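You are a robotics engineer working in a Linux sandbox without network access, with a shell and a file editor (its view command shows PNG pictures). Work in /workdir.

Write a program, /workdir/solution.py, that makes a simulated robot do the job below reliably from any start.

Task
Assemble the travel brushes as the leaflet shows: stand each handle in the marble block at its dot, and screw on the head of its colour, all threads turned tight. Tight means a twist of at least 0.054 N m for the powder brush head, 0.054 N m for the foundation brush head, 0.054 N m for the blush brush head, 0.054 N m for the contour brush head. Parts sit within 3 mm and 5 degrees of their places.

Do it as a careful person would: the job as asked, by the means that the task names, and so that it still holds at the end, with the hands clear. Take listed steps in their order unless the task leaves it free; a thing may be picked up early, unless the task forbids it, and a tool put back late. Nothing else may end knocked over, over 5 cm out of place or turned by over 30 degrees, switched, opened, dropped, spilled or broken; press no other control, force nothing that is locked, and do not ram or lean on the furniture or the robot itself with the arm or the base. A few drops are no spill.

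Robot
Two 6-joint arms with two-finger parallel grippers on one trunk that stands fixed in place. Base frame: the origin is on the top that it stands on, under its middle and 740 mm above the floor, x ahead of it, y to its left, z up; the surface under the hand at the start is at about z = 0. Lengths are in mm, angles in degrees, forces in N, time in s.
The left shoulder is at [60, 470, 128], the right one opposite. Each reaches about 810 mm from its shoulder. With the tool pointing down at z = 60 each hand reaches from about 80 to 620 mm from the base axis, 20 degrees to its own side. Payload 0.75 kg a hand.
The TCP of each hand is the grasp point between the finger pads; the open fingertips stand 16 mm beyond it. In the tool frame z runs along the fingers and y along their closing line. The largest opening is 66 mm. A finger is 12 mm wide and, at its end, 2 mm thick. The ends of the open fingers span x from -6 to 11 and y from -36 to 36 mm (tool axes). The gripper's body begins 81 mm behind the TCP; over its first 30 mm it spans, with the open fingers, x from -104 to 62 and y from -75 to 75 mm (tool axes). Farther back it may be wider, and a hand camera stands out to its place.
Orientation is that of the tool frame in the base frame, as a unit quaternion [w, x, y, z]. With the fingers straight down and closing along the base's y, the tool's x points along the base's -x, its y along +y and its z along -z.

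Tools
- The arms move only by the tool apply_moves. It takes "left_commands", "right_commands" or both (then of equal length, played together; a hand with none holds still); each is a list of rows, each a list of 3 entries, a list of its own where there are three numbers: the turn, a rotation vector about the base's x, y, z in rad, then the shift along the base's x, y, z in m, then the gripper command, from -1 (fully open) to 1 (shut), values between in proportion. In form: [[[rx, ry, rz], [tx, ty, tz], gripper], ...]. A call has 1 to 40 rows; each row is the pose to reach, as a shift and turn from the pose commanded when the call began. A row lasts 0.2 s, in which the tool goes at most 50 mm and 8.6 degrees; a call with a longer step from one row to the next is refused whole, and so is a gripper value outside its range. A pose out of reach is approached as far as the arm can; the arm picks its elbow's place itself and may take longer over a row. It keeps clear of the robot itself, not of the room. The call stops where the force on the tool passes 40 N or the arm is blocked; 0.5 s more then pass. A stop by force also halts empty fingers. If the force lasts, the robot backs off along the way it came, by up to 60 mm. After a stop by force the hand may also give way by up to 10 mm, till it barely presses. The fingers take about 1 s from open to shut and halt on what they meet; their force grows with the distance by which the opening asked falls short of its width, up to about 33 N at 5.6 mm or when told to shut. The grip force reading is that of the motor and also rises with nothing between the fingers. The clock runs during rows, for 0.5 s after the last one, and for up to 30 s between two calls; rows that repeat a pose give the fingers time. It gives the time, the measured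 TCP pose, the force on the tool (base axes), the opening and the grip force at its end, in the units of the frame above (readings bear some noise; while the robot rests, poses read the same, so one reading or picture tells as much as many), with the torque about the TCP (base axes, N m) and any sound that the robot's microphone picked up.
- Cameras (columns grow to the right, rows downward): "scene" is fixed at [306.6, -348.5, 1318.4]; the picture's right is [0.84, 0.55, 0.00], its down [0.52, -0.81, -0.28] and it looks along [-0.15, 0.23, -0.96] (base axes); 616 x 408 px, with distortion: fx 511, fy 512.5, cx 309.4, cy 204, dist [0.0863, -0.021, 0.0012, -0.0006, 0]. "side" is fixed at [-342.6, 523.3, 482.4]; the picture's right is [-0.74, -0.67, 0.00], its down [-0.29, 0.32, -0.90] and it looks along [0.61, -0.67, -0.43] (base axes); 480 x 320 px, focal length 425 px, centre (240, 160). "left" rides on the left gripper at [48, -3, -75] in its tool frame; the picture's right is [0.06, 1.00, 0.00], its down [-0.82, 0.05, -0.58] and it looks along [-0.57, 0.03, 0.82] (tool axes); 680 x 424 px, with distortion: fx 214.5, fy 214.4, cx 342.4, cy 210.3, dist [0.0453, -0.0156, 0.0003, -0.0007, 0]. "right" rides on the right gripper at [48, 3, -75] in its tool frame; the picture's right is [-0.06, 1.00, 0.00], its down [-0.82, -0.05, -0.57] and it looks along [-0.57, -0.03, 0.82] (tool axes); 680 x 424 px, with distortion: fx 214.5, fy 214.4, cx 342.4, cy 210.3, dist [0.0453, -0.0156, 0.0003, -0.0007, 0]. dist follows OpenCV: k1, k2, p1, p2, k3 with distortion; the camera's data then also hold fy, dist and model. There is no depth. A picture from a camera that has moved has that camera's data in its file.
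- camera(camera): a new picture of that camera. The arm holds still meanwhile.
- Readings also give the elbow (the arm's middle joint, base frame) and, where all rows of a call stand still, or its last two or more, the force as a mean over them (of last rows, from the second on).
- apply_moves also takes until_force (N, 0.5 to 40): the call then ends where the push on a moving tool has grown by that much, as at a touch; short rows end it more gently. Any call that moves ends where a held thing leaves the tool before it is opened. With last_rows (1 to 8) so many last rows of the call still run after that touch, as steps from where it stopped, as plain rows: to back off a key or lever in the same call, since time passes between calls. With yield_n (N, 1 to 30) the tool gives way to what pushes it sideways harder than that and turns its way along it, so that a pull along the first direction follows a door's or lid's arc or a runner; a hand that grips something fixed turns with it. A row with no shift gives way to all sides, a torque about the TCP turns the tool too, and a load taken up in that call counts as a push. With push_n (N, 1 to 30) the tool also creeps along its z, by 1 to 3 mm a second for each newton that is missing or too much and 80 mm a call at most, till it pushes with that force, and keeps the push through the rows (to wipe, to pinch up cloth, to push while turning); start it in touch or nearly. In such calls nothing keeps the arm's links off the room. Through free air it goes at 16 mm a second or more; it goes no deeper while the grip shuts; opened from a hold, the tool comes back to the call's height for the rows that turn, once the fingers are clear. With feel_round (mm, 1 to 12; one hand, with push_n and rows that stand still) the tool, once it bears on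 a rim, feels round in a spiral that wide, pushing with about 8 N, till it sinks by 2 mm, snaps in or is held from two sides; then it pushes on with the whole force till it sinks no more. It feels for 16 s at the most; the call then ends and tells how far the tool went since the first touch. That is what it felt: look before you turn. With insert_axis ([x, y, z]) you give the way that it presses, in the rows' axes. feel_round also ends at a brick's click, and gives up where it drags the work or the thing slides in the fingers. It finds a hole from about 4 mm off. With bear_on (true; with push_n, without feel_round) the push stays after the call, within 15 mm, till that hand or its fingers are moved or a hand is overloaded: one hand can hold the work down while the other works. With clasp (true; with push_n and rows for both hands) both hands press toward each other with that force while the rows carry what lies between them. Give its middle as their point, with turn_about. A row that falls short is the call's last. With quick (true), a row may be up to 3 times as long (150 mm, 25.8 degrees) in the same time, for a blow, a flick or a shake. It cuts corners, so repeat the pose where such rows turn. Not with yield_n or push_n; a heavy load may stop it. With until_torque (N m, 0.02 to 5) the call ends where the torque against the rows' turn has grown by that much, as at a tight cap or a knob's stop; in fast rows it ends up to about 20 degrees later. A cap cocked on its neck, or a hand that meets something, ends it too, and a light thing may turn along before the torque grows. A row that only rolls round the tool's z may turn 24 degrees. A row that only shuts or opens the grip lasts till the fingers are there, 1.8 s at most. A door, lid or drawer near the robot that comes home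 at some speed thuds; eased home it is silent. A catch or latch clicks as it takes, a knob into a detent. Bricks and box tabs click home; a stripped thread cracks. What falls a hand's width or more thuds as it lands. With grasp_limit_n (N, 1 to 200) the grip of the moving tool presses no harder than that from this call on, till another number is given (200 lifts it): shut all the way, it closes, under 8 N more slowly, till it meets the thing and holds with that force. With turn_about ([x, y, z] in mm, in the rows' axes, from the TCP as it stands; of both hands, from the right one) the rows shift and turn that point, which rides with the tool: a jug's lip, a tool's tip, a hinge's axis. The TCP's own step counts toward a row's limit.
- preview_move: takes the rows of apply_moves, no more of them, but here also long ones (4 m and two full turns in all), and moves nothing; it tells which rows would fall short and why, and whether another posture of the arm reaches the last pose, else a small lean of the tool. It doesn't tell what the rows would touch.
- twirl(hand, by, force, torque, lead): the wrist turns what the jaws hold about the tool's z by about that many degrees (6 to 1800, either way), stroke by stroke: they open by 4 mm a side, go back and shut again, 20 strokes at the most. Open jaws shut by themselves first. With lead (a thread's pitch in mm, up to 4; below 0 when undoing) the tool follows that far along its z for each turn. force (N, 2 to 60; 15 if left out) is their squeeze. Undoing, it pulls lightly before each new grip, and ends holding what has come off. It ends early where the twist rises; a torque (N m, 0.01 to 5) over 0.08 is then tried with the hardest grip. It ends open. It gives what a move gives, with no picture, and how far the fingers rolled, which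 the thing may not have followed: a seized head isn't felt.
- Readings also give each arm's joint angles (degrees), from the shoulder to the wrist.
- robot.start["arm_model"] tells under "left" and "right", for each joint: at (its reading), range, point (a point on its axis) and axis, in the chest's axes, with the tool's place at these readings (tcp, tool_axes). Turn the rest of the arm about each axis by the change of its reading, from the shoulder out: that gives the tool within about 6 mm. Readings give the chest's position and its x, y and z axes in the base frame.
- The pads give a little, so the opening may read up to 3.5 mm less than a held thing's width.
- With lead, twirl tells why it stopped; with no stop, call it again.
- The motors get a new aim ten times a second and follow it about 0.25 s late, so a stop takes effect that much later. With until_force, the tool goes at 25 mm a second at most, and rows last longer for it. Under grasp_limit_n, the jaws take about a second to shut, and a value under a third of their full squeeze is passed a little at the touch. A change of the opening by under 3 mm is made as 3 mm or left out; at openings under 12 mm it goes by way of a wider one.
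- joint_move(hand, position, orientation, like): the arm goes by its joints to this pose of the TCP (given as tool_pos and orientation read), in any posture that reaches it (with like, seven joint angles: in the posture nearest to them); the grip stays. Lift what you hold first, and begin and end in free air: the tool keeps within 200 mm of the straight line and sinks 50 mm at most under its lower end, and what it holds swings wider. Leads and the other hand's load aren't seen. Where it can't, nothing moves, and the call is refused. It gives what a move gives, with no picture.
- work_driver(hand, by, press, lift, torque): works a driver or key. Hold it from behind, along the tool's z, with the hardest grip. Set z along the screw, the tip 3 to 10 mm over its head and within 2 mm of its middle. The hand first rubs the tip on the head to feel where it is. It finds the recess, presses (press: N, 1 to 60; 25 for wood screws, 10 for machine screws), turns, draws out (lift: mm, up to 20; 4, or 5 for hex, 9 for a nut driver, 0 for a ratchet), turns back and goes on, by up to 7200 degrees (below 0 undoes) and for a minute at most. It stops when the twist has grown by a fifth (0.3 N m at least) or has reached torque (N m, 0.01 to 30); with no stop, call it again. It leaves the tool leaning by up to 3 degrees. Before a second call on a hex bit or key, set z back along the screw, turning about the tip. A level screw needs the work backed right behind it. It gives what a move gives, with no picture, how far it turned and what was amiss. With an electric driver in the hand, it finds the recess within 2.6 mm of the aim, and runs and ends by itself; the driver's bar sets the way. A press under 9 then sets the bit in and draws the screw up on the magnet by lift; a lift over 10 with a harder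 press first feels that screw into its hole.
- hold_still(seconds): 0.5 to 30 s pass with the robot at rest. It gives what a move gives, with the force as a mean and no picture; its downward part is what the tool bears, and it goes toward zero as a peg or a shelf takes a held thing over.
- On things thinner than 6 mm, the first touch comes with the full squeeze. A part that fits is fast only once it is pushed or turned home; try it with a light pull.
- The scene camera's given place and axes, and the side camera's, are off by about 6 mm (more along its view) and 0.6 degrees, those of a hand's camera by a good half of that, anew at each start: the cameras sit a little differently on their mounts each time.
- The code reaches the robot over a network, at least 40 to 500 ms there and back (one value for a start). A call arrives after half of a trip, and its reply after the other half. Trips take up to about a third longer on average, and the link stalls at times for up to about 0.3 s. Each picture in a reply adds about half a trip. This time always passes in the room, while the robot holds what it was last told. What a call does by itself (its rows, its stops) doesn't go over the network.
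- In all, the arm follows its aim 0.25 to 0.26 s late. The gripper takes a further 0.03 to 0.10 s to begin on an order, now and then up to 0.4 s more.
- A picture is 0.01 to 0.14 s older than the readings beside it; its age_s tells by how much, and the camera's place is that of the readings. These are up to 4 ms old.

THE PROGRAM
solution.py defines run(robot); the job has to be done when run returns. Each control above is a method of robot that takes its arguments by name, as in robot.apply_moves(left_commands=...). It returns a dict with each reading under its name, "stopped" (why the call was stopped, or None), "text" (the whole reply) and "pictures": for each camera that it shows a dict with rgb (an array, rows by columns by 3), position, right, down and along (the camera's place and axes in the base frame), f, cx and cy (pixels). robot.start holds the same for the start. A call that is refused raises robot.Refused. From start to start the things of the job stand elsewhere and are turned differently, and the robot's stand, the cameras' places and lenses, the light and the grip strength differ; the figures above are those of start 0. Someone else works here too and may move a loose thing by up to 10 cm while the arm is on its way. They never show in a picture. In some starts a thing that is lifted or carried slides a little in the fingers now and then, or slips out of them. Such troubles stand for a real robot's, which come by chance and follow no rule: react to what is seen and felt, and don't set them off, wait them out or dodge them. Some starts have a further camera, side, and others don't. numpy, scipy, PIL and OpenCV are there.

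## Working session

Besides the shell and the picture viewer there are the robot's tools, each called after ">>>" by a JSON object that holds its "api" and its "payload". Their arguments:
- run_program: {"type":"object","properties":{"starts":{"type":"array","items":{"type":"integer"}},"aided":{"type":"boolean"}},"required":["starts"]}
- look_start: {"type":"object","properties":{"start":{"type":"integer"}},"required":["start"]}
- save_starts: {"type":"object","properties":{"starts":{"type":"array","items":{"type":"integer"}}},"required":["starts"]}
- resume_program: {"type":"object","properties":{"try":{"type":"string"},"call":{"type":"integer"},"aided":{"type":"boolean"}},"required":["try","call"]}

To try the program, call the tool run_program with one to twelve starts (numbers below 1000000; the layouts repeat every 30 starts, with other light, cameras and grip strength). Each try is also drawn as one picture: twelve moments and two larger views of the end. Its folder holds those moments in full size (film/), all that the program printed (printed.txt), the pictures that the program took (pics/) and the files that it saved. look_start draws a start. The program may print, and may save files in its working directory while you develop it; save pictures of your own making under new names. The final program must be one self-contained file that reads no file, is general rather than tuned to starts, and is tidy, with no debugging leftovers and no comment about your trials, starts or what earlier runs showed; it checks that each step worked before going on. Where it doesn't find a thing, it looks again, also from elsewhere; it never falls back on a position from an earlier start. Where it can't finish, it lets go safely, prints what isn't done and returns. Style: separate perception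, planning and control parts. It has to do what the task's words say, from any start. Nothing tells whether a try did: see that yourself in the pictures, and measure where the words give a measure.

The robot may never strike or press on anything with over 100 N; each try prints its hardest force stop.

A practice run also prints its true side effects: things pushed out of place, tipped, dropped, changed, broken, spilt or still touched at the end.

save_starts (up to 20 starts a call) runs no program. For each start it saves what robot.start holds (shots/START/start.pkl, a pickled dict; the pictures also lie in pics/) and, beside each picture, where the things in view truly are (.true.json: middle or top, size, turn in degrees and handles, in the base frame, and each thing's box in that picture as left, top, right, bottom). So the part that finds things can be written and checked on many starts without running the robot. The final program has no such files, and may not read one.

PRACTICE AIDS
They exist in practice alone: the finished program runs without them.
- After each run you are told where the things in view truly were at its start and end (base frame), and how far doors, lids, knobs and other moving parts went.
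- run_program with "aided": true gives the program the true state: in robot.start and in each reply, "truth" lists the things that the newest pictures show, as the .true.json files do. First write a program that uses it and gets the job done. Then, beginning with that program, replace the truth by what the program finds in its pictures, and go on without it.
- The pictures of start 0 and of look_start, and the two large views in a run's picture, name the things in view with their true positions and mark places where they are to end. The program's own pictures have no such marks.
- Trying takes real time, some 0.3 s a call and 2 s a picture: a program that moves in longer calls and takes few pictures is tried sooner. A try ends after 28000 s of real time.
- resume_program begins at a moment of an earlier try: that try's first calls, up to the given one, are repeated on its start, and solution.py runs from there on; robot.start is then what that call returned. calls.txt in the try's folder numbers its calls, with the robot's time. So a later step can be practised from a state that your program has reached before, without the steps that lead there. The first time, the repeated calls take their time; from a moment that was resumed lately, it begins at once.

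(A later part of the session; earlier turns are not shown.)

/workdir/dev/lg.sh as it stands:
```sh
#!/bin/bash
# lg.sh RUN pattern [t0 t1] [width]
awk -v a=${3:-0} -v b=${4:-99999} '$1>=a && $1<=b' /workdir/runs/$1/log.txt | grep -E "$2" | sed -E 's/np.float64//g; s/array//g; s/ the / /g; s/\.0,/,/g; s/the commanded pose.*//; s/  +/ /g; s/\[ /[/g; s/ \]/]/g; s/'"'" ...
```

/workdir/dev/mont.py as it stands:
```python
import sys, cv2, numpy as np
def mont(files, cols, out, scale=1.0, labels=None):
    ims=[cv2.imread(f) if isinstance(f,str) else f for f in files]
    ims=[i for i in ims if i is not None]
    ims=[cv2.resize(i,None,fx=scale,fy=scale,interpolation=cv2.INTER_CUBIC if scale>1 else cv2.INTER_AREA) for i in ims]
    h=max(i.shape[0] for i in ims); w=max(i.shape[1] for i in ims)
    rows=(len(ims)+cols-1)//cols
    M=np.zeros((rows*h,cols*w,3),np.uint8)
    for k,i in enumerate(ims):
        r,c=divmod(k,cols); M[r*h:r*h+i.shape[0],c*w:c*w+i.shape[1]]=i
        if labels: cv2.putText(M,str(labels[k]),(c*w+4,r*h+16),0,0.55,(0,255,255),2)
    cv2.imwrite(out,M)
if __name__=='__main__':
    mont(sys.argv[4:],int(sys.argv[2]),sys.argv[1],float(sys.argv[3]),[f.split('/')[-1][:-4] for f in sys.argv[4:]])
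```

>>> {"api": "run_program", "payload": {"starts": [68,69,70,71,72,74,75,76], "aided": true}}

```text
start 68: the program ran to its end; ended at 1926 s after 875 calls; force stops 0; side effects: none; picture: runs/034_start68/film.png
truly, at the start (base frame, mm): marble block middle [279.0, 23.0, 18.0], turned 142.0 degrees; pink brush handle middle [280.0, 238.0, 19.0], turned -82.0 degrees; teal brush handle middle [268.0, 327.0, 19.0], turned -82.0 degrees; black brush handle middle [287.0, 193.0, 19.0], turned -82.0 degrees; purple brush handle middle [274.0, 282.0, 19.0], turned -82.0 degrees; powder brush head middle [338.0, -280.0, 33.0], turned -88.0 degrees; foundation brush head middle [265.0, -203.0, 30.0], turned -88.0 degrees; blush brush head middle [335.0, -200.0, 29.0], turned -88.0 degrees; contour brush head middle [268.0, -283.0, 26.0], turned -88.0 degrees; handle tray middle [279.0, 260.0, 6.0], turned -82.0 degrees; brush head tray middle [302.0, -241.0, 6.0], turned -88.0 degrees; leaflet middle [553.0, 29.0, 133.0], turned -105.0 degrees; lilac pyjama shorts middle [339.0, 524.0, 34.0], its own corners (two of the hem, then the upper outer ends) [[329.0, 478.0, 1.0], [458.0, 487.0, 1.0], [457.0, 592.0, 5.0], [309.0, 617.0, 2.0]], the middle of its top edge [415.0, 544.0, 1.0], 18% lying open
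truly, at the end (base frame, mm): marble block middle [279.0, 23.0, 18.0], turned 142.0 degrees; pink brush handle middle [352.0, -34.0, 51.0], turned 140.0 degrees; teal brush handle middle [303.0, 4.0, 51.0], turned 139.0 degrees; black brush handle middle [254.0, 42.0, 51.0], turned -128.0 degrees; purple brush handle middle [205.0, 80.0, 51.0], turned 139.0 degrees; powder brush head middle [352.0, -34.0, 115.0], turned -70.0 degrees; foundation brush head middle [303.0, 4.0, 112.0], turned -98.0 degrees; blush brush head middle [254.0, 42.0, 115.0], turned -71.0 degrees; contour brush head middle [205.0, 80.0, 108.0], turned -85.0 degrees; lilac pyjama shorts middle [339.0, 524.0, 34.0], its own corners (two of the hem, then the upper outer ends) [[329.0, 478.0, 1.0], [458.0, 487.0, 1.0], [457.0, 592.0, 5.0], [309.0, 617.0, 2.0]], the middle of its top edge [415.0, 544.0, 1.0], 18% lying open; handle tray middle [279.0, 260.0, 6.0], turned -82.0 degrees; brush head tray middle [298.0, -247.0, 6.0], turned -88.0 degrees; leaflet middle [553.0, 29.0, 133.0], turned -105.0 degrees
Trouble: dropped.
Trouble: dropped.
Trouble: dropped.
Trouble: dropped.
Trouble: dropped.
Trouble: dropped.
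Trouble: the right arm does not reach.
Trouble: the black head is not to be found.
Trouble: the black head is not to be found.
Trouble: the black head is not to be found.
Trouble: the black head is not to be found.
Not done: the black head.

start 69: the program ran to its end; ended at 1021 s after 625 calls; force stops 0; side effects: none; picture: runs/034_start69/film.png
truly, at the start (base frame, mm): marble block middle [217.0, -24.0, 18.0], turned 20.0 degrees; pink brush handle middle [217.0, 183.0, 19.0], turned -86.0 degrees; teal brush handle middle [211.0, 273.0, 19.0], turned -86.0 degrees; black brush handle middle [220.0, 138.0, 19.0], turned -86.0 degrees; purple brush handle middle [214.0, 228.0, 19.0], turned -86.0 degrees; powder brush head middle [294.0, -343.0, 33.0], turned -83.0 degrees; foundation brush head middle [215.0, -272.0, 30.0], turned -83.0 degrees; blush brush head middle [285.0, -263.0, 29.0], turned -83.0 degrees; contour brush head middle [225.0, -351.0, 26.0], turned -83.0 degrees; leaflet middle [503.0, -71.0, 133.0], turned -90.0 degrees; brush head tray middle [255.0, -307.0, 6.0], turned -83.0 degrees; handle tray middle [217.0, 205.0, 6.0], turned -86.0 degrees
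truly, at the end (base frame, mm): marble block middle [217.0, -24.0, 18.0], turned 20.0 degrees; pink brush handle middle [130.0, -55.0, 51.0], turned -163.0 degrees; teal brush handle middle [188.0, -35.0, 51.0], turned -163.0 degrees; black brush handle middle [247.0, -14.0, 51.0], turned -163.0 degrees; purple brush handle middle [305.0, 7.0, 51.0], turned -163.0 degrees; powder brush head middle [130.0, -55.0, 115.0], turned -8.0 degrees; foundation brush head middle [188.0, -35.0, 112.0], turned -39.0 degrees; blush brush head middle [247.0, -14.0, 111.0], turned -7.0 degrees; contour brush head middle [305.0, 7.0, 108.0], turned 49.0 degrees; lilac pyjama shorts middle [289.0, 474.0, 34.0], its own corners (two of the hem, then the upper outer ends) [[279.0, 428.0, 1.0], [408.0, 437.0, 1.0], [407.0, 542.0, 5.0], [259.0, 567.0, 2.0]], the middle of its top edge [365.0, 494.0, 1.0], 18% lying open; brush head tray middle [254.0, -310.0, 6.0], turned -83.0 degrees; handle tray middle [217.0, 205.0, 6.0], turned -86.0 degrees; leaflet middle [509.0, -74.0, 133.0], turned -91.0 degrees
Trouble: dropped.
Trouble: dropped.
Trouble: dropped.
Trouble: dropped.
Trouble: dropped.
All four brushes are assembled.

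start 70: the program ran to its end; ended at 1019 s after 597 calls; force stops 0; side effects: none; picture: runs/034_start70/film.png
truly, at the start (base frame, mm): marble block middle [263.0, -65.0, 18.0], turned 14.0 degrees; pink brush handle middle [288.0, 184.0, 19.0], turned -95.0 degrees; teal brush handle middle [295.0, 273.0, 19.0], turned -95.0 degrees; black brush handle middle [284.0, 139.0, 19.0], turned -95.0 degrees; purple brush handle middle [291.0, 229.0, 19.0], turned -95.0 degrees; powder brush head middle [335.0, -330.0, 33.0], turned -90.0 degrees; foundation brush head middle [265.0, -250.0, 30.0], turned -90.0 degrees; blush brush head middle [335.0, -250.0, 29.0], turned -90.0 degrees; contour brush head middle [265.0, -330.0, 26.0], turned -90.0 degrees; brush head tray middle [300.0, -290.0, 6.0], turned -90.0 degrees; leaflet middle [542.0, -50.0, 133.0], turned -102.0 degrees; handle tray middle [291.0, 206.0, 6.0], turned -95.0 degrees; lilac pyjama shorts middle [339.0, 474.0, 34.0], its own corners (two of the hem, then the upper outer ends) [[329.0, 428.0, 1.0], [458.0, 437.0, 1.0], [457.0, 541.0, 5.0], [309.0, 567.0, 2.0]], the middle of its top edge [415.0, 494.0, 1.0], 18% lying open
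truly, at the end (base frame, mm): marble block middle [263.0, -65.0, 18.0], turned 14.0 degrees; pink brush handle middle [173.0, -88.0, 51.0], turned -79.0 degrees; teal brush handle middle [233.0, -73.0, 51.0], turned -169.0 degrees; black brush handle middle [293.0, -58.0, 51.0], turned -169.0 degrees; purple brush handle middle [354.0, -43.0, 51.0], turned -168.0 degrees; powder brush head middle [173.0, -88.0, 115.0], turned -16.0 degrees; foundation brush head middle [233.0, -73.0, 112.0], turned -44.0 degrees; blush brush head middle [293.0, -58.0, 111.0], turned -23.0 degrees; contour brush head middle [354.0, -43.0, 108.0], turned -18.0 degrees; lilac pyjama shorts middle [339.0, 474.0, 34.0], its own corners (two of the hem, then the upper outer ends) [[329.0, 428.0, 1.0], [458.0, 437.0, 1.0], [457.0, 541.0, 5.0], [309.0, 567.0, 2.0]], the middle of its top edge [415.0, 494.0, 1.0], 18% lying open; brush head tray middle [300.0, -294.0, 6.0], turned -90.0 degrees; handle tray middle [291.0, 206.0, 6.0], turned -95.0 degrees; leaflet middle [542.0, -50.0, 133.0], turned -102.0 degrees
Trouble: dropped.
Trouble: dropped.
Trouble: dropped.
All four brushes are assembled.

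start 71: the program ran to its end; ended at 1480 s after 837 calls; force stops 0; side effects: none; picture: runs/034_start71/film.png
truly, at the start (base frame, mm): marble block middle [230.0, -13.0, 18.0], turned -168.0 degrees; pink brush handle middle [195.0, 189.0, 19.0], turned -94.0 degrees; teal brush handle middle [201.0, 279.0, 19.0], turned -94.0 degrees; black brush handle middle [191.0, 144.0, 19.0], turned -94.0 degrees; purple brush handle middle [198.0, 234.0, 19.0], turned -94.0 degrees; powder brush head middle [287.0, -359.0, 33.0], turned -97.0 degrees; foundation brush head middle [227.0, -271.0, 30.0], turned -97.0 degrees; blush brush head middle [297.0, -280.0, 29.0], turned -97.0 degrees; contour brush head middle [218.0, -350.0, 26.0], turned -97.0 degrees; leaflet middle [522.0, -30.0, 133.0], turned -79.0 degrees; brush head tray middle [257.0, -315.0, 6.0], turned -97.0 degrees; handle tray middle [198.0, 211.0, 6.0], turned -94.0 degrees; lilac pyjama shorts middle [289.0, 474.0, 34.0], its own corners (two of the hem, then the upper outer ends) [[279.0, 428.0, 1.0], [408.0, 437.0, 1.0], [407.0, 541.0, 5.0], [259.0, 567.0, 2.0]], the middle of its top edge [365.0, 494.0, 1.0], 18% lying open
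truly, at the end (base frame, mm): marble block middle [230.0, -14.0, 18.0], turned -168.0 degrees; pink brush handle middle [321.0, 5.0, 51.0], turned -170.0 degrees; teal brush handle middle [260.0, -8.0, 51.0], turned -169.0 degrees; black brush handle middle [200.0, -20.0, 51.0], turned 10.0 degrees; purple brush handle middle [139.0, -33.0, 51.0], turned 9.0 degrees; powder brush head middle [321.0, 5.0, 115.0], turned -59.0 degrees; foundation brush head middle [260.0, -8.0, 112.0], turned 124.0 degrees; blush brush head middle [200.0, -20.0, 111.0], turned 153.0 degrees; contour brush head middle [139.0, -33.0, 108.0], turned 163.0 degrees; lilac pyjama shorts middle [289.0, 474.0, 34.0], its own corners (two of the hem, then the upper outer ends) [[279.0, 428.0, 1.0], [408.0, 437.0, 1.0], [407.0, 541.0, 5.0], [259.0, 567.0, 2.0]], the middle of its top edge [365.0, 494.0, 1.0], 18% lying open; brush head tray middle [254.0, -318.0, 6.0], turned -97.0 degrees; handle tray middle [198.0, 211.0, 6.0], turned -94.0 degrees; leaflet middle [522.0, -30.0, 133.0], turned -79.0 degrees
Trouble: dropped.
Trouble: dropped.
Trouble: dropped.
Trouble: the fingers missed the pink head.
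Trouble: the left arm stopped in row 5 (right hand): the held thing left the tool; the commanded pose is now the measured one.
Trouble: the pink head is not to be found.
Trouble: dropped.
All four brushes are assembled.

start 72: the program ran to its end; ended at 2095 s after 976 calls; force stops 2, the hardest at 54 N; side effects: none; picture: runs/034_start72/film.png
truly, at the start (base frame, mm): marble block middle [256.0, 13.0, 18.0], turned 138.0 degrees; pink brush handle middle [261.0, 239.0, 19.0], turned -83.0 degrees; teal brush handle middle [250.0, 328.0, 19.0], turned -83.0 degrees; black brush handle middle [266.0, 194.0, 19.0], turned -83.0 degrees; purple brush handle middle [255.0, 284.0, 19.0], turned -83.0 degrees; powder brush head middle [329.0, -311.0, 33.0], turned -96.0 degrees; foundation brush head middle [268.0, -224.0, 30.0], turned -96.0 degrees; blush brush head middle [337.0, -231.0, 29.0], turned -96.0 degrees; contour brush head middle [260.0, -304.0, 26.0], turned -96.0 degrees; leaflet middle [535.0, -85.0, 133.0], turned -96.0 degrees; handle tray middle [259.0, 262.0, 6.0], turned -83.0 degrees; brush head tray middle [299.0, -267.0, 6.0], turned -96.0 degrees; lilac pyjama shorts middle [339.0, 524.0, 34.0], its own corners (two of the hem, then the upper outer ends) [[329.0, 478.0, 1.0], [458.0, 487.0, 1.0], [457.0, 591.0, 5.0], [309.0, 617.0, 2.0]], the middle of its top edge [415.0, 544.0, 1.0], 18% lying open
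truly, at the end (base frame, mm): marble block middle [256.0, 13.0, 18.0], turned 138.0 degrees; pink brush handle middle [325.0, -50.0, 51.0], turned 137.0 degrees; teal brush handle middle [279.0, -8.0, 51.0], turned 136.0 degrees; black brush handle middle [234.0, 34.0, 51.0], turned 138.0 degrees; purple brush handle middle [187.0, 76.0, 51.0], turned 135.0 degrees; powder brush head middle [325.0, -50.0, 115.0], turned -79.0 degrees; foundation brush head middle [279.0, -8.0, 112.0], turned 58.0 degrees; blush brush head middle [172.0, 8.0, 11.0], turned 99.0 degrees; contour brush head middle [187.0, 76.0, 108.0], turned -63.0 degrees; brush head tray middle [295.0, -271.0, 6.0], turned -95.0 degrees; lilac pyjama shorts middle [339.0, 524.0, 34.0], its own corners (two of the hem, then the upper outer ends) [[329.0, 478.0, 1.0], [458.0, 487.0, 1.0], [457.0, 591.0, 5.0], [309.0, 617.0, 2.0]], the middle of its top edge [415.0, 544.0, 1.0], 18% lying open; handle tray middle [259.0, 261.0, 6.0], turned -83.0 degrees; leaflet middle [535.0, -85.0, 133.0], turned -96.0 degrees
Trouble: dropped.
Trouble: dropped.
Trouble: the left arm stopped in row 1 (left hand): the force on the tool passed its limit at 54 N (the readings are from after the stop); the commanded pose is now the measured one.
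Trouble: the purple handle is not to be found.
Trouble: dropped.
Trouble: the left arm stopped in row 4 (left hand): the force on the tool passed its limit at 47 N (the readings are from after the stop); the commanded pose is now the measured one.
Trouble: dropped.
Trouble: dropped.
Trouble: there is no free spot for the purple head.
Trouble: dropped.
Trouble: the black head is not to be found.
Trouble: the black head is not to be found.
Trouble: the black head is not to be found.
Trouble: the black head is not to be found.
Not done: the black head.

start 74: the program ran to its end; ended at 1217 s after 639 calls; force stops 0; side effects: none; picture: runs/034_start74/film.png
truly, at the start (base frame, mm): marble block middle [233.0, -57.0, 18.0], turned -103.0 degrees; pink brush handle middle [181.0, 175.0, 19.0], turned -88.0 degrees; teal brush handle middle [178.0, 265.0, 19.0], turned -88.0 degrees; black brush handle middle [182.0, 130.0, 19.0], turned -88.0 degrees; purple brush handle middle [180.0, 220.0, 19.0], turned -88.0 degrees; powder brush head middle [299.0, -332.0, 33.0], turned -89.0 degrees; foundation brush head middle [227.0, -254.0, 30.0], turned -89.0 degrees; blush brush head middle [297.0, -252.0, 29.0], turned -89.0 degrees; contour brush head middle [229.0, -334.0, 26.0], turned -89.0 degrees; leaflet middle [544.0, -176.0, 133.0], turned -94.0 degrees; brush head tray middle [263.0, -293.0, 6.0], turned -89.0 degrees; handle tray middle [182.0, 198.0, 6.0], turned -88.0 degrees
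truly, at the end (base frame, mm): marble block middle [233.0, -57.0, 18.0], turned -103.0 degrees; pink brush handle middle [254.0, 34.0, 51.0], turned 74.0 degrees; teal brush handle middle [240.0, -27.0, 51.0], turned 74.0 degrees; black brush handle middle [226.0, -87.0, 51.0], turned 165.0 degrees; purple brush handle middle [212.0, -147.0, 51.0], turned 75.0 degrees; powder brush head middle [254.0, 34.0, 115.0], turned -135.0 degrees; foundation brush head middle [240.0, -27.0, 112.0], turned -162.0 degrees; blush brush head middle [226.0, -87.0, 111.0], turned -136.0 degrees; contour brush head middle [212.0, -147.0, 108.0], turned -133.0 degrees; lilac pyjama shorts middle [289.0, 474.0, 34.0], its own corners (two of the hem, then the upper outer ends) [[279.0, 428.0, 1.0], [408.0, 437.0, 1.0], [407.0, 542.0, 5.0], [259.0, 567.0, 2.0]], the middle of its top edge [365.0, 494.0, 1.0], 18% lying open; brush head tray middle [261.0, -296.0, 6.0], turned -89.0 degrees; leaflet middle [544.0, -176.0, 133.0], turned -94.0 degrees; handle tray middle [182.0, 198.0, 6.0], turned -88.0 degrees
Trouble: dropped.
Trouble: dropped.
Trouble: dropped.
Trouble: dropped.
Trouble: dropped.
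All four brushes are assembled.

start 75: the program ran to its end; ended at 1074 s after 622 calls; force stops 0; side effects: none; picture: runs/034_start75/film.png
truly, at the start (base frame, mm): marble block middle [286.0, -60.0, 18.0], turned -83.0 degrees; pink brush handle middle [259.0, 191.0, 19.0], turned -84.0 degrees; teal brush handle middle [250.0, 281.0, 19.0], turned -84.0 degrees; black brush handle middle [264.0, 146.0, 19.0], turned -84.0 degrees; purple brush handle middle [255.0, 236.0, 19.0], turned -84.0 degrees; powder brush head middle [351.0, -366.0, 33.0], turned -89.0 degrees; foundation brush head middle [279.0, -287.0, 30.0], turned -89.0 degrees; blush brush head middle [349.0, -286.0, 29.0], turned -89.0 degrees; contour brush head middle [281.0, -367.0, 26.0], turned -89.0 degrees; handle tray middle [259.0, 214.0, 6.0], turned -84.0 degrees; brush head tray middle [315.0, -326.0, 6.0], turned -89.0 degrees; leaflet middle [554.0, -104.0, 133.0], turned -76.0 degrees; lilac pyjama shorts middle [339.0, 474.0, 34.0], its own corners (two of the hem, then the upper outer ends) [[329.0, 428.0, 1.0], [458.0, 437.0, 1.0], [457.0, 542.0, 5.0], [309.0, 567.0, 2.0]], the middle of its top edge [415.0, 494.0, 1.0], 18% lying open
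truly, at the end (base frame, mm): marble block middle [286.0, -59.0, 18.0], turned -83.0 degrees; pink brush handle middle [274.0, 33.0, 51.0], turned -85.0 degrees; teal brush handle middle [282.0, -29.0, 51.0], turned 95.0 degrees; black brush handle middle [290.0, -90.0, 51.0], turned 4.0 degrees; purple brush handle middle [297.0, -152.0, 51.0], turned 95.0 degrees; powder brush head middle [274.0, 33.0, 115.0], turned 49.0 degrees; foundation brush head middle [282.0, -29.0, 112.0], turned -114.0 degrees; blush brush head middle [290.0, -90.0, 111.0], turned -114.0 degrees; contour brush head middle [297.0, -152.0, 108.0], turned -114.0 degrees; lilac pyjama shorts middle [339.0, 474.0, 34.0], its own corners (two of the hem, then the upper outer ends) [[329.0, 428.0, 1.0], [458.0, 437.0, 1.0], [457.0, 542.0, 5.0], [309.0, 567.0, 2.0]], the middle of its top edge [415.0, 494.0, 1.0], 18% lying open; brush head tray middle [313.0, -328.0, 6.0], turned -89.0 degrees; handle tray middle [259.0, 214.0, 6.0], turned -84.0 degrees; leaflet middle [554.0, -104.0, 133.0], turned -76.0 degrees
Trouble: dropped.
Trouble: dropped.
Trouble: dropped.
Trouble: dropped.
All four brushes are assembled.

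start 76: the program ran to its end; ended at 1626 s after 883 calls; force stops 0; side effects: none; picture: runs/034_start76/film.png
truly, at the start (base frame, mm): marble block middle [200.0, -36.0, 18.0], turned -80.0 degrees; pink brush handle middle [253.0, 183.0, 19.0], turned -92.0 degrees; teal brush handle middle [256.0, 273.0, 19.0], turned -92.0 degrees; black brush handle middle [252.0, 138.0, 19.0], turned -92.0 degrees; purple brush handle middle [254.0, 228.0, 19.0], turned -92.0 degrees; powder brush head middle [294.0, -306.0, 33.0], turned -85.0 degrees; foundation brush head middle [216.0, -233.0, 30.0], turned -85.0 degrees; blush brush head middle [286.0, -227.0, 29.0], turned -85.0 degrees; contour brush head middle [224.0, -313.0, 26.0], turned -85.0 degrees; leaflet middle [473.0, -15.0, 133.0], turned -97.0 degrees; brush head tray middle [255.0, -270.0, 6.0], turned -85.0 degrees; handle tray middle [255.0, 206.0, 6.0], turned -92.0 degrees; lilac pyjama shorts middle [289.0, 474.0, 33.0], its own corners (two of the hem, then the upper outer ends) [[279.0, 428.0, 1.0], [408.0, 437.0, 1.0], [407.0, 541.0, 5.0], [259.0, 567.0, 2.0]], the middle of its top edge [365.0, 494.0, 1.0], 18% lying open
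truly, at the end (base frame, mm): marble block middle [200.0, -36.0, 18.0], turned -81.0 degrees; pink brush handle middle [184.0, 55.0, 51.0], turned 97.0 degrees; teal brush handle middle [195.0, -6.0, 51.0], turned -172.0 degrees; black brush handle middle [205.0, -67.0, 51.0], turned 97.0 degrees; purple brush handle middle [215.0, -128.0, 51.0], turned 99.0 degrees; powder brush head middle [184.0, 55.0, 115.0], turned -109.0 degrees; foundation brush head middle [195.0, -6.0, 112.0], turned -137.0 degrees; blush brush head middle [205.0, -67.0, 111.0], turned 47.0 degrees; contour brush head middle [215.0, -128.0, 108.0], turned 155.0 degrees; lilac pyjama shorts middle [289.0, 474.0, 33.0], its own corners (two of the hem, then the upper outer ends) [[279.0, 428.0, 1.0], [408.0, 437.0, 1.0], [407.0, 541.0, 5.0], [259.0, 567.0, 2.0]], the middle of its top edge [365.0, 494.0, 1.0], 18% lying open; brush head tray middle [246.0, -278.0, 6.0], turned -80.0 degrees; handle tray middle [255.0, 206.0, 6.0], turned -92.0 degrees; leaflet middle [474.0, -15.0, 133.0], turned -96.0 degrees
Trouble: dropped.
Trouble: the left arm stopped in row 5 (left hand): the arm was blocked (forearm on something outside); the commanded pose is now the measured one.
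Trouble: the left arm stopped in row 6 (left hand): the arm was blocked (forearm on something outside); the commanded pose is now the measured one.
Trouble: dropped.
Trouble: dropped.
Trouble: dropped.
All four brushes are assembled.
```

```bash
cd /workdir; for s in 68 72 76 71 69; do echo == $s; dev/lg.sh 034_start$s 'DROP|TROUBLE|STOPPED [a-z]+ stopped in row [0-9]+ .[a-z]+ hand.: the (force|arm|held)|found the|pick up|put down|placing' 0 9999 175 | grep -v "^[0-9]* found" | awk '/DROP /{p=1} p' | cut -c1-175 | grep -v "TROUBLE dropped" | tail -42; done
```

```text
== 68
80 DROP left teal handle [264.59 328.23 51.25] [move, take_lying, pick_up]
82 DROPPED AT ([265, 330, 19.0], -81, 90)
106 pick up left teal handle (0, ([0., 0.]))
155 placing right teal handle -90.0
189 pick up left pink handle (0, ([0., 0.]))
239 placing right pink handle -90.0
244 DROP right pink handle [359.12 -34.75 111.48] [travel, begin_placing, stand_handle]
246 DROPPED AT ([334, 61, 8.0], -87, 90)
304 pick up left pink handle (0, ([0., 20.]))
351 placing right pink handle -90.0
372 pick up left purple handle (0, ([0., 0.]))
425 placing right purple handle -90.0
449 pick up left black handle (0, ([0., 0.]))
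469 DROP left black handle [283.38 194.45 51.39] [move, take_lying, pick_up]
472 DROPPED AT ([267, 216, 17.0], -172, 97)
523 pick up left black handle (0, ([0., 0.]))
564 placing right black handle -90.0
595 pick up right teal head 60.0
605 DROP right teal head [264.68 -203.13 34.23] [move, take_standing, pick_up]
608 DROPPED AT ([265, -204, 30.0], -88, 0)
625 placing right teal head -90.0
796 pick up right pink head 30.0
812 DROP right pink head [338.56 -281.28 40.33] [move, take_standing, pick_up]
815 DROPPED AT ([337, -282, 33.0], -89, 0)
831 placing right pink head -90.0
945 pick up right purple head 30.0
961 put down purple head [130. -10. 0.] 73.42
973 pick up left purple head 270.0
992 placing left purple head 90.0
1105 pick up right black head 30.0
1117 placing right black head -90.0
1124 DROP right black head [253.18 39.66 171.92] [travel, begin_placing, set_head]
1126 DROPPED AT ([254, 42, 115.0], -71, 0)
1129 TROUBLE right arm does not reach [withdraw, move, line]
1326 TROUBLE black head is not to be found [fit, fetch, pick_up, find]
1520 TROUBLE black head is not to be found [fit, fetch, pick_up, find]
1715 TROUBLE black head is not to be found [fit, fetch, pick_up, find]
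1910 TROUBLE black head is not to be found [fit, fetch, pick_up, find]
== 72
205 pick up left purple handle (0, ([0., 0.]))
225 DROP left purple handle [297.53 228.69 155.28] [travel, hand_over, fetch]
228 DROPPED AT ([287, 289, 12.0], -6, 90)
252 pick up left purple handle (0, ([0., 0.]))
261 STOPPED left stopped in row 1 (left hand): force on tool passed its limit at 54 N (the readings are from after [-5.7, 3.7, -0.1] [36.06 -0.82 133.08 -1.15 47.2 121.2]
262 TROUBLE left arm stopped in row 1 (left hand): force on tool passed its limit at 54 N (the readings are from after stop); commanded pose is now measured one [fit, fetch, p
475 TROUBLE purple handle is not to be found [fit, fetch, pick_up, find]
535 pick up right purple handle (0, ([0., 0.]))
574 placing left purple handle 90.0
597 pick up left black handle (0, ([0., 0.]))
634 placing right black handle -90.0
637 DROP right black handle [238.04 17.52 170.78] [travel, begin_placing, stand_handle]
639 DROPPED AT ([211, 132, 8.0], -110, 90)
675 pick up left black handle (0, ([0., 7.]))
680 STOPPED left stopped in row 4 (left hand): force on tool passed its limit at 47 N (the readings are from after [-2.7, 7.8, -1.6] [65.55 12.52 111.78 4.75 58.5 -137.11]
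682 TROUBLE left arm stopped in row 4 (left hand): force on tool passed its limit at 47 N (the readings are from after stop); commanded pose is now measured one [fit, fetch, p
708 pick up left black handle (1, ([0., 0.]))
752 placing right black handle -90.0
780 pick up right teal head 60.0
791 DROP right teal head [259.63 -226.22 65.53] [move, take_standing, pick_up]
793 DROPPED AT ([268, -223, 30.0], -109, 2)
816 pick up right teal head 60.0
827 placing right teal head 90.0
944 pick up right pink head 30.0
960 placing right pink head -90.0
1071 pick up right purple head 30.0
1083 DROP right purple head [250.35 -306.95 32.2] [move, take_standing, pick_up]
1085 DROPPED AT ([258, -306, 26.0], -94, 1)
1102 TROUBLE there is no free spot for purple head [fit, fetch, put_down, plan_put_down]
1102 put down purple head [365. -140. 0.] 28.41
1141 pick up right purple head 30.0
1155 put down purple head [65. -110. 0.] 73.41
1167 pick up left purple head 240.0
1185 placing left purple head 90.0
1326 pick up right black head 30.0
1338 placing right black head 90.0
1347 DROP right black head [200.13 5.18 191.19] [travel, begin_placing, set_head]
1350 DROPPED AT ([172, 8, 11.0], 99, 88)
1538 TROUBLE black head is not to be found [fit, fetch, pick_up, find]
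1719 TROUBLE black head is not to be found [fit, fetch, pick_up, find]
1898 TROUBLE black head is not to be found [fit, fetch, pick_up, find]
2078 TROUBLE black head is not to be found [fit, fetch, pick_up, find]
== 76
124 DROP right teal handle [200.89 -16.13 163.82] [travel, begin_placing, stand_handle]
127 DROPPED AT ([194, 37, 44.0], 170, 90)
159 pick up left teal handle (0, ([0., 0.]))
205 STOPPED left stopped in row 5 (left hand): arm was blocked (forearm on something outside); commanded pose is now th [-0.1, 1.1, 0.3] [65.98 54.1 87.51 170.24 114.23 16.77]
207 TROUBLE left arm stopped in row 5 (left hand): arm was blocked (forearm on something outside); commanded pose is now measured one [fit, fetch, hand_over, let_go, move, fol
209 STOPPED left stopped in row 6 (left hand): arm was blocked (forearm on something outside); commanded pose is now th [-1.2, 1.7, 1.9] [66. 54.04 87.63 169.72 120.61 16.]
211 TROUBLE left arm stopped in row 6 (left hand): arm was blocked (forearm on something outside); commanded pose is now measured one [withdraw, move, follow, follow, play]
222 put down teal handle [100. -160. 0.] 73.43
245 pick up right teal handle 90.0
261 placing right teal handle 90.0
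296 pick up left pink handle (0, ([0., 0.]))
348 placing right pink handle 90.0
376 pick up left purple handle (0, ([0., 0.]))
397 DROP left purple handle [250.51 229.26 44.39] [move, take_lying, pick_up]
400 DROPPED AT ([238, 226, 19.0], -120, 90)
430 pick up left purple handle (0, ([0., 0.]))
486 placing right purple handle 90.0
514 pick up left black handle (0, ([0., 0.]))
568 placing right black handle 90.0
602 pick up right teal head 60.0
620 placing right teal head 90.0
827 pick up right pink head 30.0
842 placing right pink head 90.0
1001 pick up right purple head 30.0
1021 DROP right purple head [220.88 -313.29 58.75] [move, take_standing, pick_up]
1024 DROPPED AT ([192, -317, 17.0], -78, 82)
1043 pick up right purple head (0, ([0., 0.]))
1091 put down purple head [305. 0. 0.] -73.44
1102 pick up right purple head 60.0
1120 placing right purple head 90.0
1324 pick up right black head 60.0
1341 placing right black head 90.0
1344 DROP right black head [280.53 -147.69 155.56] [travel, begin_placing, set_head]
1347 DROPPED AT ([335, -191, 11.0], 32, 87)
1378 pick up right black head (1, ([0., 7.]))
1422 put down black head [305. 0. 0.] -73.44
1432 pick up right black head 60.0
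1450 placing right black head 90.0
== 71
113 DROP right teal handle [260.8 -5.15 157.46] [travel, begin_placing, stand_handle]
115 DROPPED AT ([219, -5, 44.0], -92, 90)
134 pick up right teal handle (0, ([0., 0.]))
167 placing left teal handle 90.0
194 pick up left pink handle (0, ([0., 0.]))
238 placing right pink handle -90.0
263 pick up left purple handle (0, ([0., 0.]))
287 DROP left purple handle [241.62 163.46 173.96] [travel, hand_over, fetch]
289 DROPPED AT ([162, 195, 19.0], 119, 90)
311 pick up left purple handle (0, ([0., 0.]))
344 placing right purple handle 90.0
370 pick up left black handle (0, ([0., 0.]))
422 placing right black handle 90.0
456 pick up right teal head 60.0
470 placing right teal head 90.0
613 pick up right pink head 30.0
627 DROP right pink head [290.55 -361.7 61.56] [move, take_standing, pick_up]
629 DROPPED AT ([247, -363, 15.0], -69, 87)
647 pick up right pink head (0, ([0., 0.]))
674 TROUBLE fingers missed pink head [fit, fetch, hand_over, close_in, shut_on]
678 STOPPED left stopped in row 5 (right hand): held thing left tool; commanded pose is now measured one [1.1, -0.5, 0.8] [47.3 8.18 71.53 1.56 104.25 -30.52]
679 TROUBLE left arm stopped in row 5 (right hand): held thing left tool; commanded pose is now measured one [park, travel, follow, follow, play]
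849 TROUBLE pink head is not to be found [fit, fetch, pick_up, find]
917 pick up left pink head (1, ([0., 0.]))
958 placing right pink head 90.0
1125 pick up right purple head 30.0
1138 DROP right purple head [220.77 -354.79 59.36] [move, take_standing, pick_up]
1141 DROPPED AT ([216, -353, 26.0], -87, 0)
1159 pick up right purple head 30.0
1171 placing right purple head 90.0
1333 pick up right black head 30.0
1347 placing right black head 90.0
== 69
146 DROP left pink handle [213.91 182.55 29.07] [move, take_lying, pick_up]
148 DROPPED AT ([215, 184, 19.0], -86, 90)
191 placing right pink handle 90.0
223 pick up left purple handle (0, ([0., 0.]))
266 placing right purple handle 90.0
267 DROP right purple handle [283.5 -19.16 213.3] [travel, begin_placing, stand_handle]
269 DROPPED AT ([347, -96, 8.0], 97, 90)
282 pick up right purple handle (0, ([0., 0.]))
323 placing left purple handle -90.0
352 pick up left black handle (0, ([0., 0.]))
400 placing right black handle 90.0
427 pick up right teal head 60.0
438 DROP right teal head [212.19 -276.18 28.94] [move, take_standing, pick_up]
441 DROPPED AT ([216, -271, 30.0], -85, 0)
451 placing right teal head 90.0
551 pick up right pink head 30.0
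563 DROP right pink head [291.89 -348.69 44.23] [move, take_standing, pick_up]
566 DROPPED AT ([296, -343, 33.0], -84, 2)
575 placing right pink head 90.0
677 pick up right purple head 30.0
694 placing right purple head 90.0
699 DROP right purple head [305.88 2.47 197.8] [travel, begin_placing, set_head]
701 DROPPED AT ([389, 128, 10.0], -23, 88)
742 pick up left purple head (0, ([0., 14.]))
774 placing right purple head 90.0
888 pick up right black head 30.0
900 placing right black head 90.0
```

```bash
cd /workdir; dev/lg.sh 034_start72 'view|found' 1347 1420 100 | head -14; dev/lg.sh 034_start72 '.' 1083 1104 150 | grep -v nudge | head -20; echo; dev/lg.sh 034_start76 '.' 159 207 150 | grep -v nudge; cat dev/vm.py
```

```text
1367 view 177 left [309.01 79.26 258.46] 30.4
1376 view 178 right [200.3 -75.48 167.49] 30.0
1381 view 179 right [129.87 -21.12 160.87] 30.0
1386 view 180 right [250.31 -329.57 168.96] 30.0
1391 view 181 right [316.17 -263.04 173.8] 30.0
1395 view 182 right [250.53 -100.28 168.51] 30.0
1403 view 183 left [248.6 150.54 168.63] 30.4
1412 view 184 right [369.03 -461.78 170.26] 30.0
1083 DROP right purple head [250.35 -306.95 32.2] [move, take_standing, pick_up]
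1085 DROPPED AT ([258, -306, 26.0], -94, 1)
1085 TROUBLE dropped [fit, fetch, pick_up, take_standing, move, follow]
1088 route right 6 8.0 [(53.0), (128.2)] [19.89 -13.47 107.37 0.96 83.94 0.05]
1090 route left 12 14.0 [(52.0), (126.5)] [51.34 20.35 58.58 13.98 97.87 -77.53]
1096 view 150 left [309.79 80.44 253.03] 39.9
1096 find block (149, 0.9254658385093167, ([248.97, 11.1 , 37.07]))
1096 bends purple head [89.68 36.63]
1096 route left 12 14.0 [(126.1), (53.5)] [20.37 -12.97 106.29 -0.95 86.14 1.37]
1102 TROUBLE there is no free spot for purple head [fit, fetch, put_down, plan_put_down]
1102 put down purple head [365. -140. 0.] 28.41
1102 route right 10 11.0 [(127.4), (12.5)] [46.85 23.87 91.24 0.89 62.43 18.62]

159 view 25 right [130.3 -42.42 162.67] 30.0
159 found teal handle [185.54 36.65 49.49] [0.11 0.99 -0.02] 0.48 0.77
159 pick up left teal handle (0, ([0., 0.]))
159 route right 18 19.0 [(46.3), (118.3)] [18.75 -14.45 107.8 4.01 85.48 -1.91]
164 route left 16 17.0 [(53.8), (43.4)] [73.85 24.12 78.49 3. 75.82 -18.87]
169 view 26 left [185.06 16.1 117.75] 66.0
169 follow teal handle 0.65/0.91 raw [-4.48 3.9 1.43 0.81 0.5 -0.24] at [185.09 -4.6 46.32] sd [2.65 0.18 0.41]
169 recognise teal handle teal 0.65 0.91
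171 view 27 left [186.69 16.71 84.49] 38.0
171 follow teal handle 0.59/0.89 raw [-0.44 -0.27 -0.26 0.04 0. -0.44] at [184.8 -4.79 46.12] sd [1.68 0.16 0.35]
175 grip left teal handle 15.0
175 hold before centring [-20.49 -0.63 9.97] [1. -0. 0.01]
177 view 28 left [186.8 16.72 89.65] 15.0
177 follow teal handle 0.68/0.99 raw [-0.13 0.09 -0.61 0.51 0.8 -0.38] at [184.92 -4.12 80.03] sd [1.14 0.14 0.31]
177 follow teal handle 0.68/0.99 raw [-0.24 0.09 -0.61 0.51 1.26 -0.49] at [184.92 -4.28 79.51] sd [1.45 0.15 0.39]
177 hold [-20.92 0.08 9.63] [57.3 -0.47 -0.29] 0.99
177 route left 23 23.0 [(34.1), (79.4)] [61.87 17.8 108.14 141.24 41.43 34.81]
187 view 29 left [240.19 -80.36 221.65] 14.8
187 follow teal handle 0.15/0.05 raw [-0.44 -0.02 -0.12 -0.01 -0.01 0.] at [240.31 -89.92 200.6] sd [0.93 0.15 0.27]
187 follow teal handle 0.23/0.15 raw [-6.53 0.01 2.52 -0.07 0.46 -0.03] at [240.22 -95.41 203.38] sd [1.43 0.13 0.42]
187 SWUNG 0.05 0.63 19.65
187 hold [-19.24 0.32 5.78] [29.22 -0.1 49.29] 0.63
191 route right 9 11.0 [(117.6), (56.0)] [51.74 -11.85 100.23 15.83 74.34 -39.96]
194 view 30 right [240.56 -161.15 253.57] 66.0
194 follow teal handle 1.00/0.85 raw [2.04 -5.9 5.37 -0.02 -5.19 0.74] at [248.46 -86.45 206.95] sd [2.66 0.2 1.19]
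196 view 31 right [247.13 -123.69 257.66] 43.0
196 follow teal handle 1.00/0.73 raw [-0.32 0.26 0.38 -0.22 -0.92 -0.15] at [248.22 -86.75 207.28] sd [1.38 0.18 0.86]
198 view 32 right [247.17 -94.77 268.2] 43.0
198 follow teal handle 1.00/0.62 raw [-0.59 -0.03 0.56 -0.02 -0.12 0.15] at [248.27 -86.98 207.44] sd [0.73 0.16 0.68]
202 grip right teal handle 15.0
202 hold before centring [21. 0.45 57.94] [-0.34 -0.01 -0.94]
205 STOPPED left stopped in row 5 (left hand): arm was blocked (forearm on something outside); commanded pose is now th [-0.1, 1.1, 0.3] [65.98 54.1 8
207 TROUBLE left arm stopped in row 5 (left hand): arm was blocked (forearm on something outside); commanded pose is now measured one [fit, fetch, han
import sys; sys.path.insert(0,'/workdir/dev')
import build,cv2,numpy as np
from mont import mont
g=build.load()
run=sys.argv[1]; cols=int(sys.argv[2]); sc=float(sys.argv[3]); crop=None; ns=[]
for a in sys.argv[4:]:
    if ':' in a: crop=[int(x) for x in a.split(':')]
    else: ns.append(int(a))
ims=[g['load_view'](run,n).bgr for n in ns]
if crop: ims=[i[crop[1]:crop[3],crop[0]:crop[2]] for i in ims]
mont(ims,cols,'/workdir/view/m.png',sc,ns)
```

```bash
cd /workdir; python3 dev/vm.py 034_start72 2 0.9 177 178 179 182
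```

```text
(no output)
```

View /workdir/view/m.png

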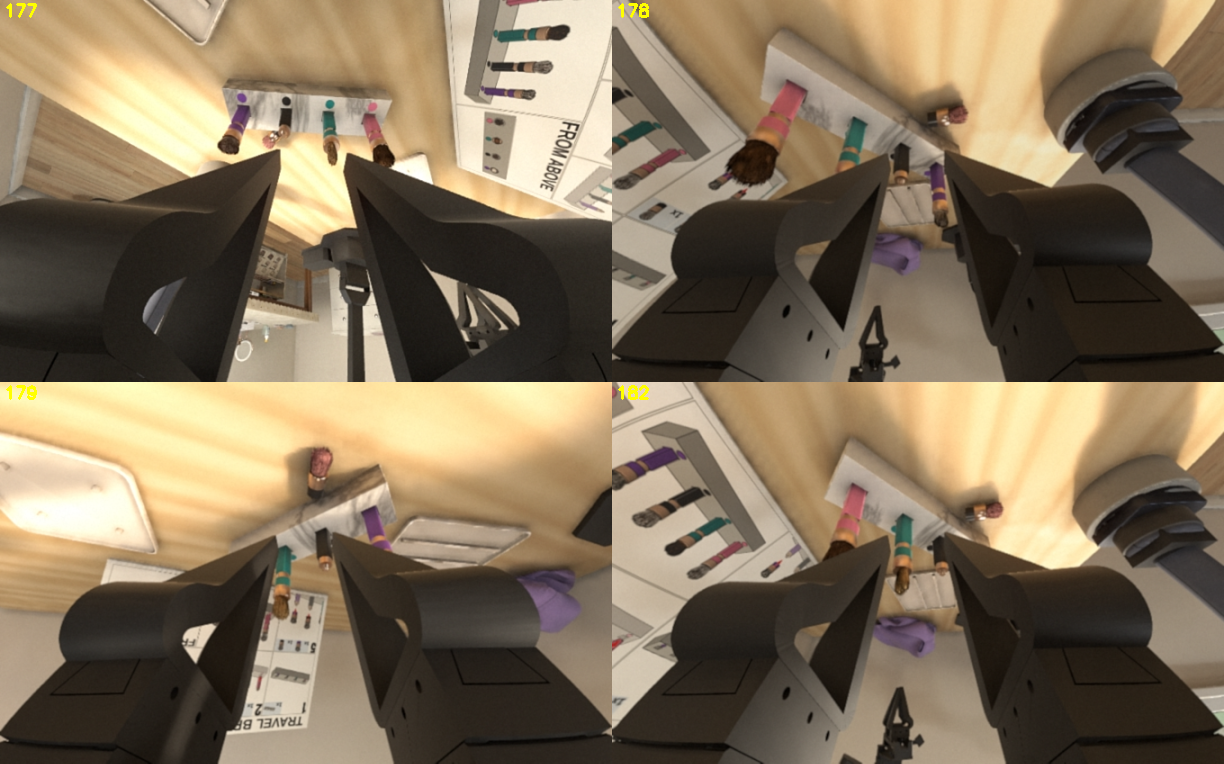

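```bash
cd /workdir; ls runs/034_start72/pics | grep scene | tr '\n' ' '; grep -c "" runs/034_start72/calls.txt; awk '$2>1096 && $2<1104' runs/034_start72/calls.txt; cat dev/tools.py | head -70; grep -h "put down" runs/0{26,29,31}_*/log.txt | cut -c1-80 | awk '{$1="";print}' | sort | uniq -c | sort -rn | head -30
```

```text
000_scene.json 000_scene.png 008_scene.json 008_scene.png 057_scene.json 057_scene.png 166_scene.json 166_scene.png 357_scene.json 357_scene.png 443_scene.json 443_scene.png 637_scene.json 637_scene.png 644_scene.json 644_scene.png 645_scene.json 645_scene.png 668_scene.json 668_scene.png 786_scene.json 786_scene.png 976
591 1101.7 s apply_moves
592 1101.8 s camera
import sys; sys.path.insert(0,'/workdir/dev')
import build,cv2,numpy as np,json,pickle,glob
from mont import mont
g=build.load(); globals().update(g)
def truth(s): return {t['name']:t for f in glob.glob(f'/workdir/shots/{s%30}/pics/*.true.json') for t in json.load(open(f))['things']}
HEADN=dict(pink='powder',teal='foundation',black='blush',purple='contour')
def overlay(v,T,edges,size=420,reach=2,hidden=None,pad=12):
    px=v.project(apply(T,edges.points)); f,n,ins,fd=locate_edges(v,T,edges,reach,hidden)
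    ok=v.shows(px,None) | True
    lo=np.maximum(px.min(0)-pad,0); hi=np.minimum(px.max(0)+pad,[680,424]); c=(lo+hi)/2; s=size/max(hi-lo)
    M=np.array([[s,0,size/2-s*c[0]],[0,s,size/2-s*c[1]]])
    im=cv2.warpAffine(v.bgr,M,(size,size),flags=cv2.INTER_CUBIC)
    P=lambda p:tuple(np.round((M@np.r_[p,1])*4).astype(int))
    for p,q,a,b in zip(px,f,ins,fd):
        if a: cv2.circle(im,P(p),5,(0,255,0) if b and np.linalg.norm(p-q)<.7 else (0,0,255),-1,cv2.LINE_AA,2)
        if b and np.linalg.norm(p-q)>=.7: cv2.line(im,P(p),P(q),(0,255,255),1,cv2.LINE_AA,2)
    return im
def eye_of(v,T): return apply(inverse(T),v.camera[:3,3])
def lying(c,yaw):
    h=rot(Z*rad(yaw))@X; return pose(np.c_[Z,np.cross(h,Z),h],np.array(c)-h*42.5)
def part_of(v,kind,colour):
    for k,c,P,D,ip in v.d['parts']:
        if k==kind and c==colour:
            p=(Handle if k=='Handle' else Head)(c); p.pose,p.doubt,p.in_place=P,D,ip; return p
def crop(v,box,s=4):
    return cv2.resize(v.bgr[box[1]:box[3],box[0]:box[2]],None,fx=s,fy=s,interpolation=cv2.INTER_CUBIC)
import re
def followed(run):
    """(view number, kind, colour) of each follow in a run's log"""
    out=[];n=None
    for l in open(f'/workdir/runs/{run}/log.txt'):
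        m=re.search(r'view (\d+)',l); n=int(m[1]) if m else n
        m=re.search(r'follow the (\w+) (\w+)',l)
        if m and (n,m[2].capitalize(),m[1]) not in out: out.append((n,m[2].capitalize(),m[1]))
    return out
def show_fits(items,cols=6,size=280):
    """the pose as it stood at the next view, drawn on each view"""
    ims=[];lab=[]
    for run,n in items:
        v=load_view(run,n); k,c=[f[1:] for f in followed(run) if f[0]==n][-1]
        try: w=load_view(run,n+1)
        except FileNotFoundError: w=v
        p=part_of(w,k,c)
        if c in v.d['held'] and k.lower() in v.d['held']: p.pose=v.tool@inverse(w.tool)@p.pose if w.hand==v.hand else part_of(v,k,c).pose
        ims.append(overlay(v,p.pose,part_edges(p)(eye_of(v,p.pose)),size)); lab.append(n)
    mont(ims,cols,'/workdir/view/m.png',1,lab)
def moves(run):
    out=[]
    with open(f'/workdir/runs/{run}/moves.pkl','rb') as f:
        while True:
            try: out.append(pickle.load(f))
            except EOFError: return out
def plot(series,size=(500,330),title=''):
    """series: (xs, ys, colour, joined)"""
    im=np.full((size[1],size[0],3),255,np.uint8); A=np.vstack([np.c_[s[0],s[1]] for s in series]); lo,hi=A.min(0),A.max(0); lo,hi=lo-.06*(hi-lo)-1e-6,hi+.06*(hi-lo)+1e-6
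    P=lambda x,y:(int((x-lo[0])/(hi[0]-lo[0])*size[0]),int((hi[1]-y)/(hi[1]-lo[1])*size[1]))
    for ax in(0,1):
        r=(hi[ax]-lo[ax])/6; st=10**np.floor(np.log10(r)); st*=min((1,2,5,10),key=lambda k:abs(k*st-r))
        for t in np.arange(np.ceil(lo[ax]/st),hi[ax]/st)*st:
            a,b=(P(t,lo[1]),P(t,hi[1])) if ax==0 else (P(lo[0],t),P(hi[0],t)); cv2.line(im,a,b,(220,220,220)); cv2.putText(im,f'{t:.3g}',(a[0]+2,a[1]-3),0,.38,(0,0,0))
    for xs,ys,c,j in series:
        pts=[P(x,y) for x,y in zip(xs,ys)]
        for p in pts: cv2.circle(im,p,2,c,-1)
        if j: cv2.polylines(im,[np.array(pts)],False,c)
    cv2.putText(im,title,(50,16),0,.5,(0,0,0)); return im
      3  put down the purple head [ 80. 120. 0.] 16.6
      2  put down the teal head [155. -10. 0.] 73.41
      2  put down the teal handle [155. -10. 0.] 73.41
      2  put down the purple head [155. -10. 0.] 28.41
      2  put down the purple head [150. -5. 0.] 73.41
      2  put down the purple handle [155. -10. 0.] 73.41
      2  put down the pink head [155. -10. 0.] 118.41
      2  put down the pink handle [155. -10. 0.] 73.41
      2  put down the black head [155. -10. 0.] 28.41
      2  put down the black handle [155. -10. 0.] 73.41
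      1  put down the teal head [95. 65. 0.] 73.41
      1  put down the teal head [150. -5. 0.] 73.41
      1  put down the teal head [145. -10. 0.] 73.41
      1  put down the teal head [ 105. -155. 0.] 73.39
      1  put down the teal handle [150. -5. 0.] 73.41
      1  put down the teal handle [145. -10. 0.] 73.41
      1  put down the purple head [145. 0. 0.] 73.42
      1  put down the purple head [145. -10. 0.] 73.41
      1  put down the purple head [130. -15. 0.] 73.4
      1  put down the purple head [125. 15. 0.] 73.39
      1  put down the purple head [125. -10. 0.] 73.41
      1  put down the purple head [115. 40. 0.] 118.4
      1  put down the purple head [110. -70. 0.] 118.4
      1  put down the purple head [105. 40. 0.] 73.43
      1  put down the purple head [ 90. -65. 0.] -16.59
      1  put down the purple handle [150. -5. 0.] 73.41
      1  put down the purple handle [145. 0. 0.] 73.42
      1  put down the purple handle [145. -10. 0.] 73.41
      1  put down the purple handle [130. 10. 0.] 73.43
      1  put down the purple handle [125. 15. 0.] 73.39
```

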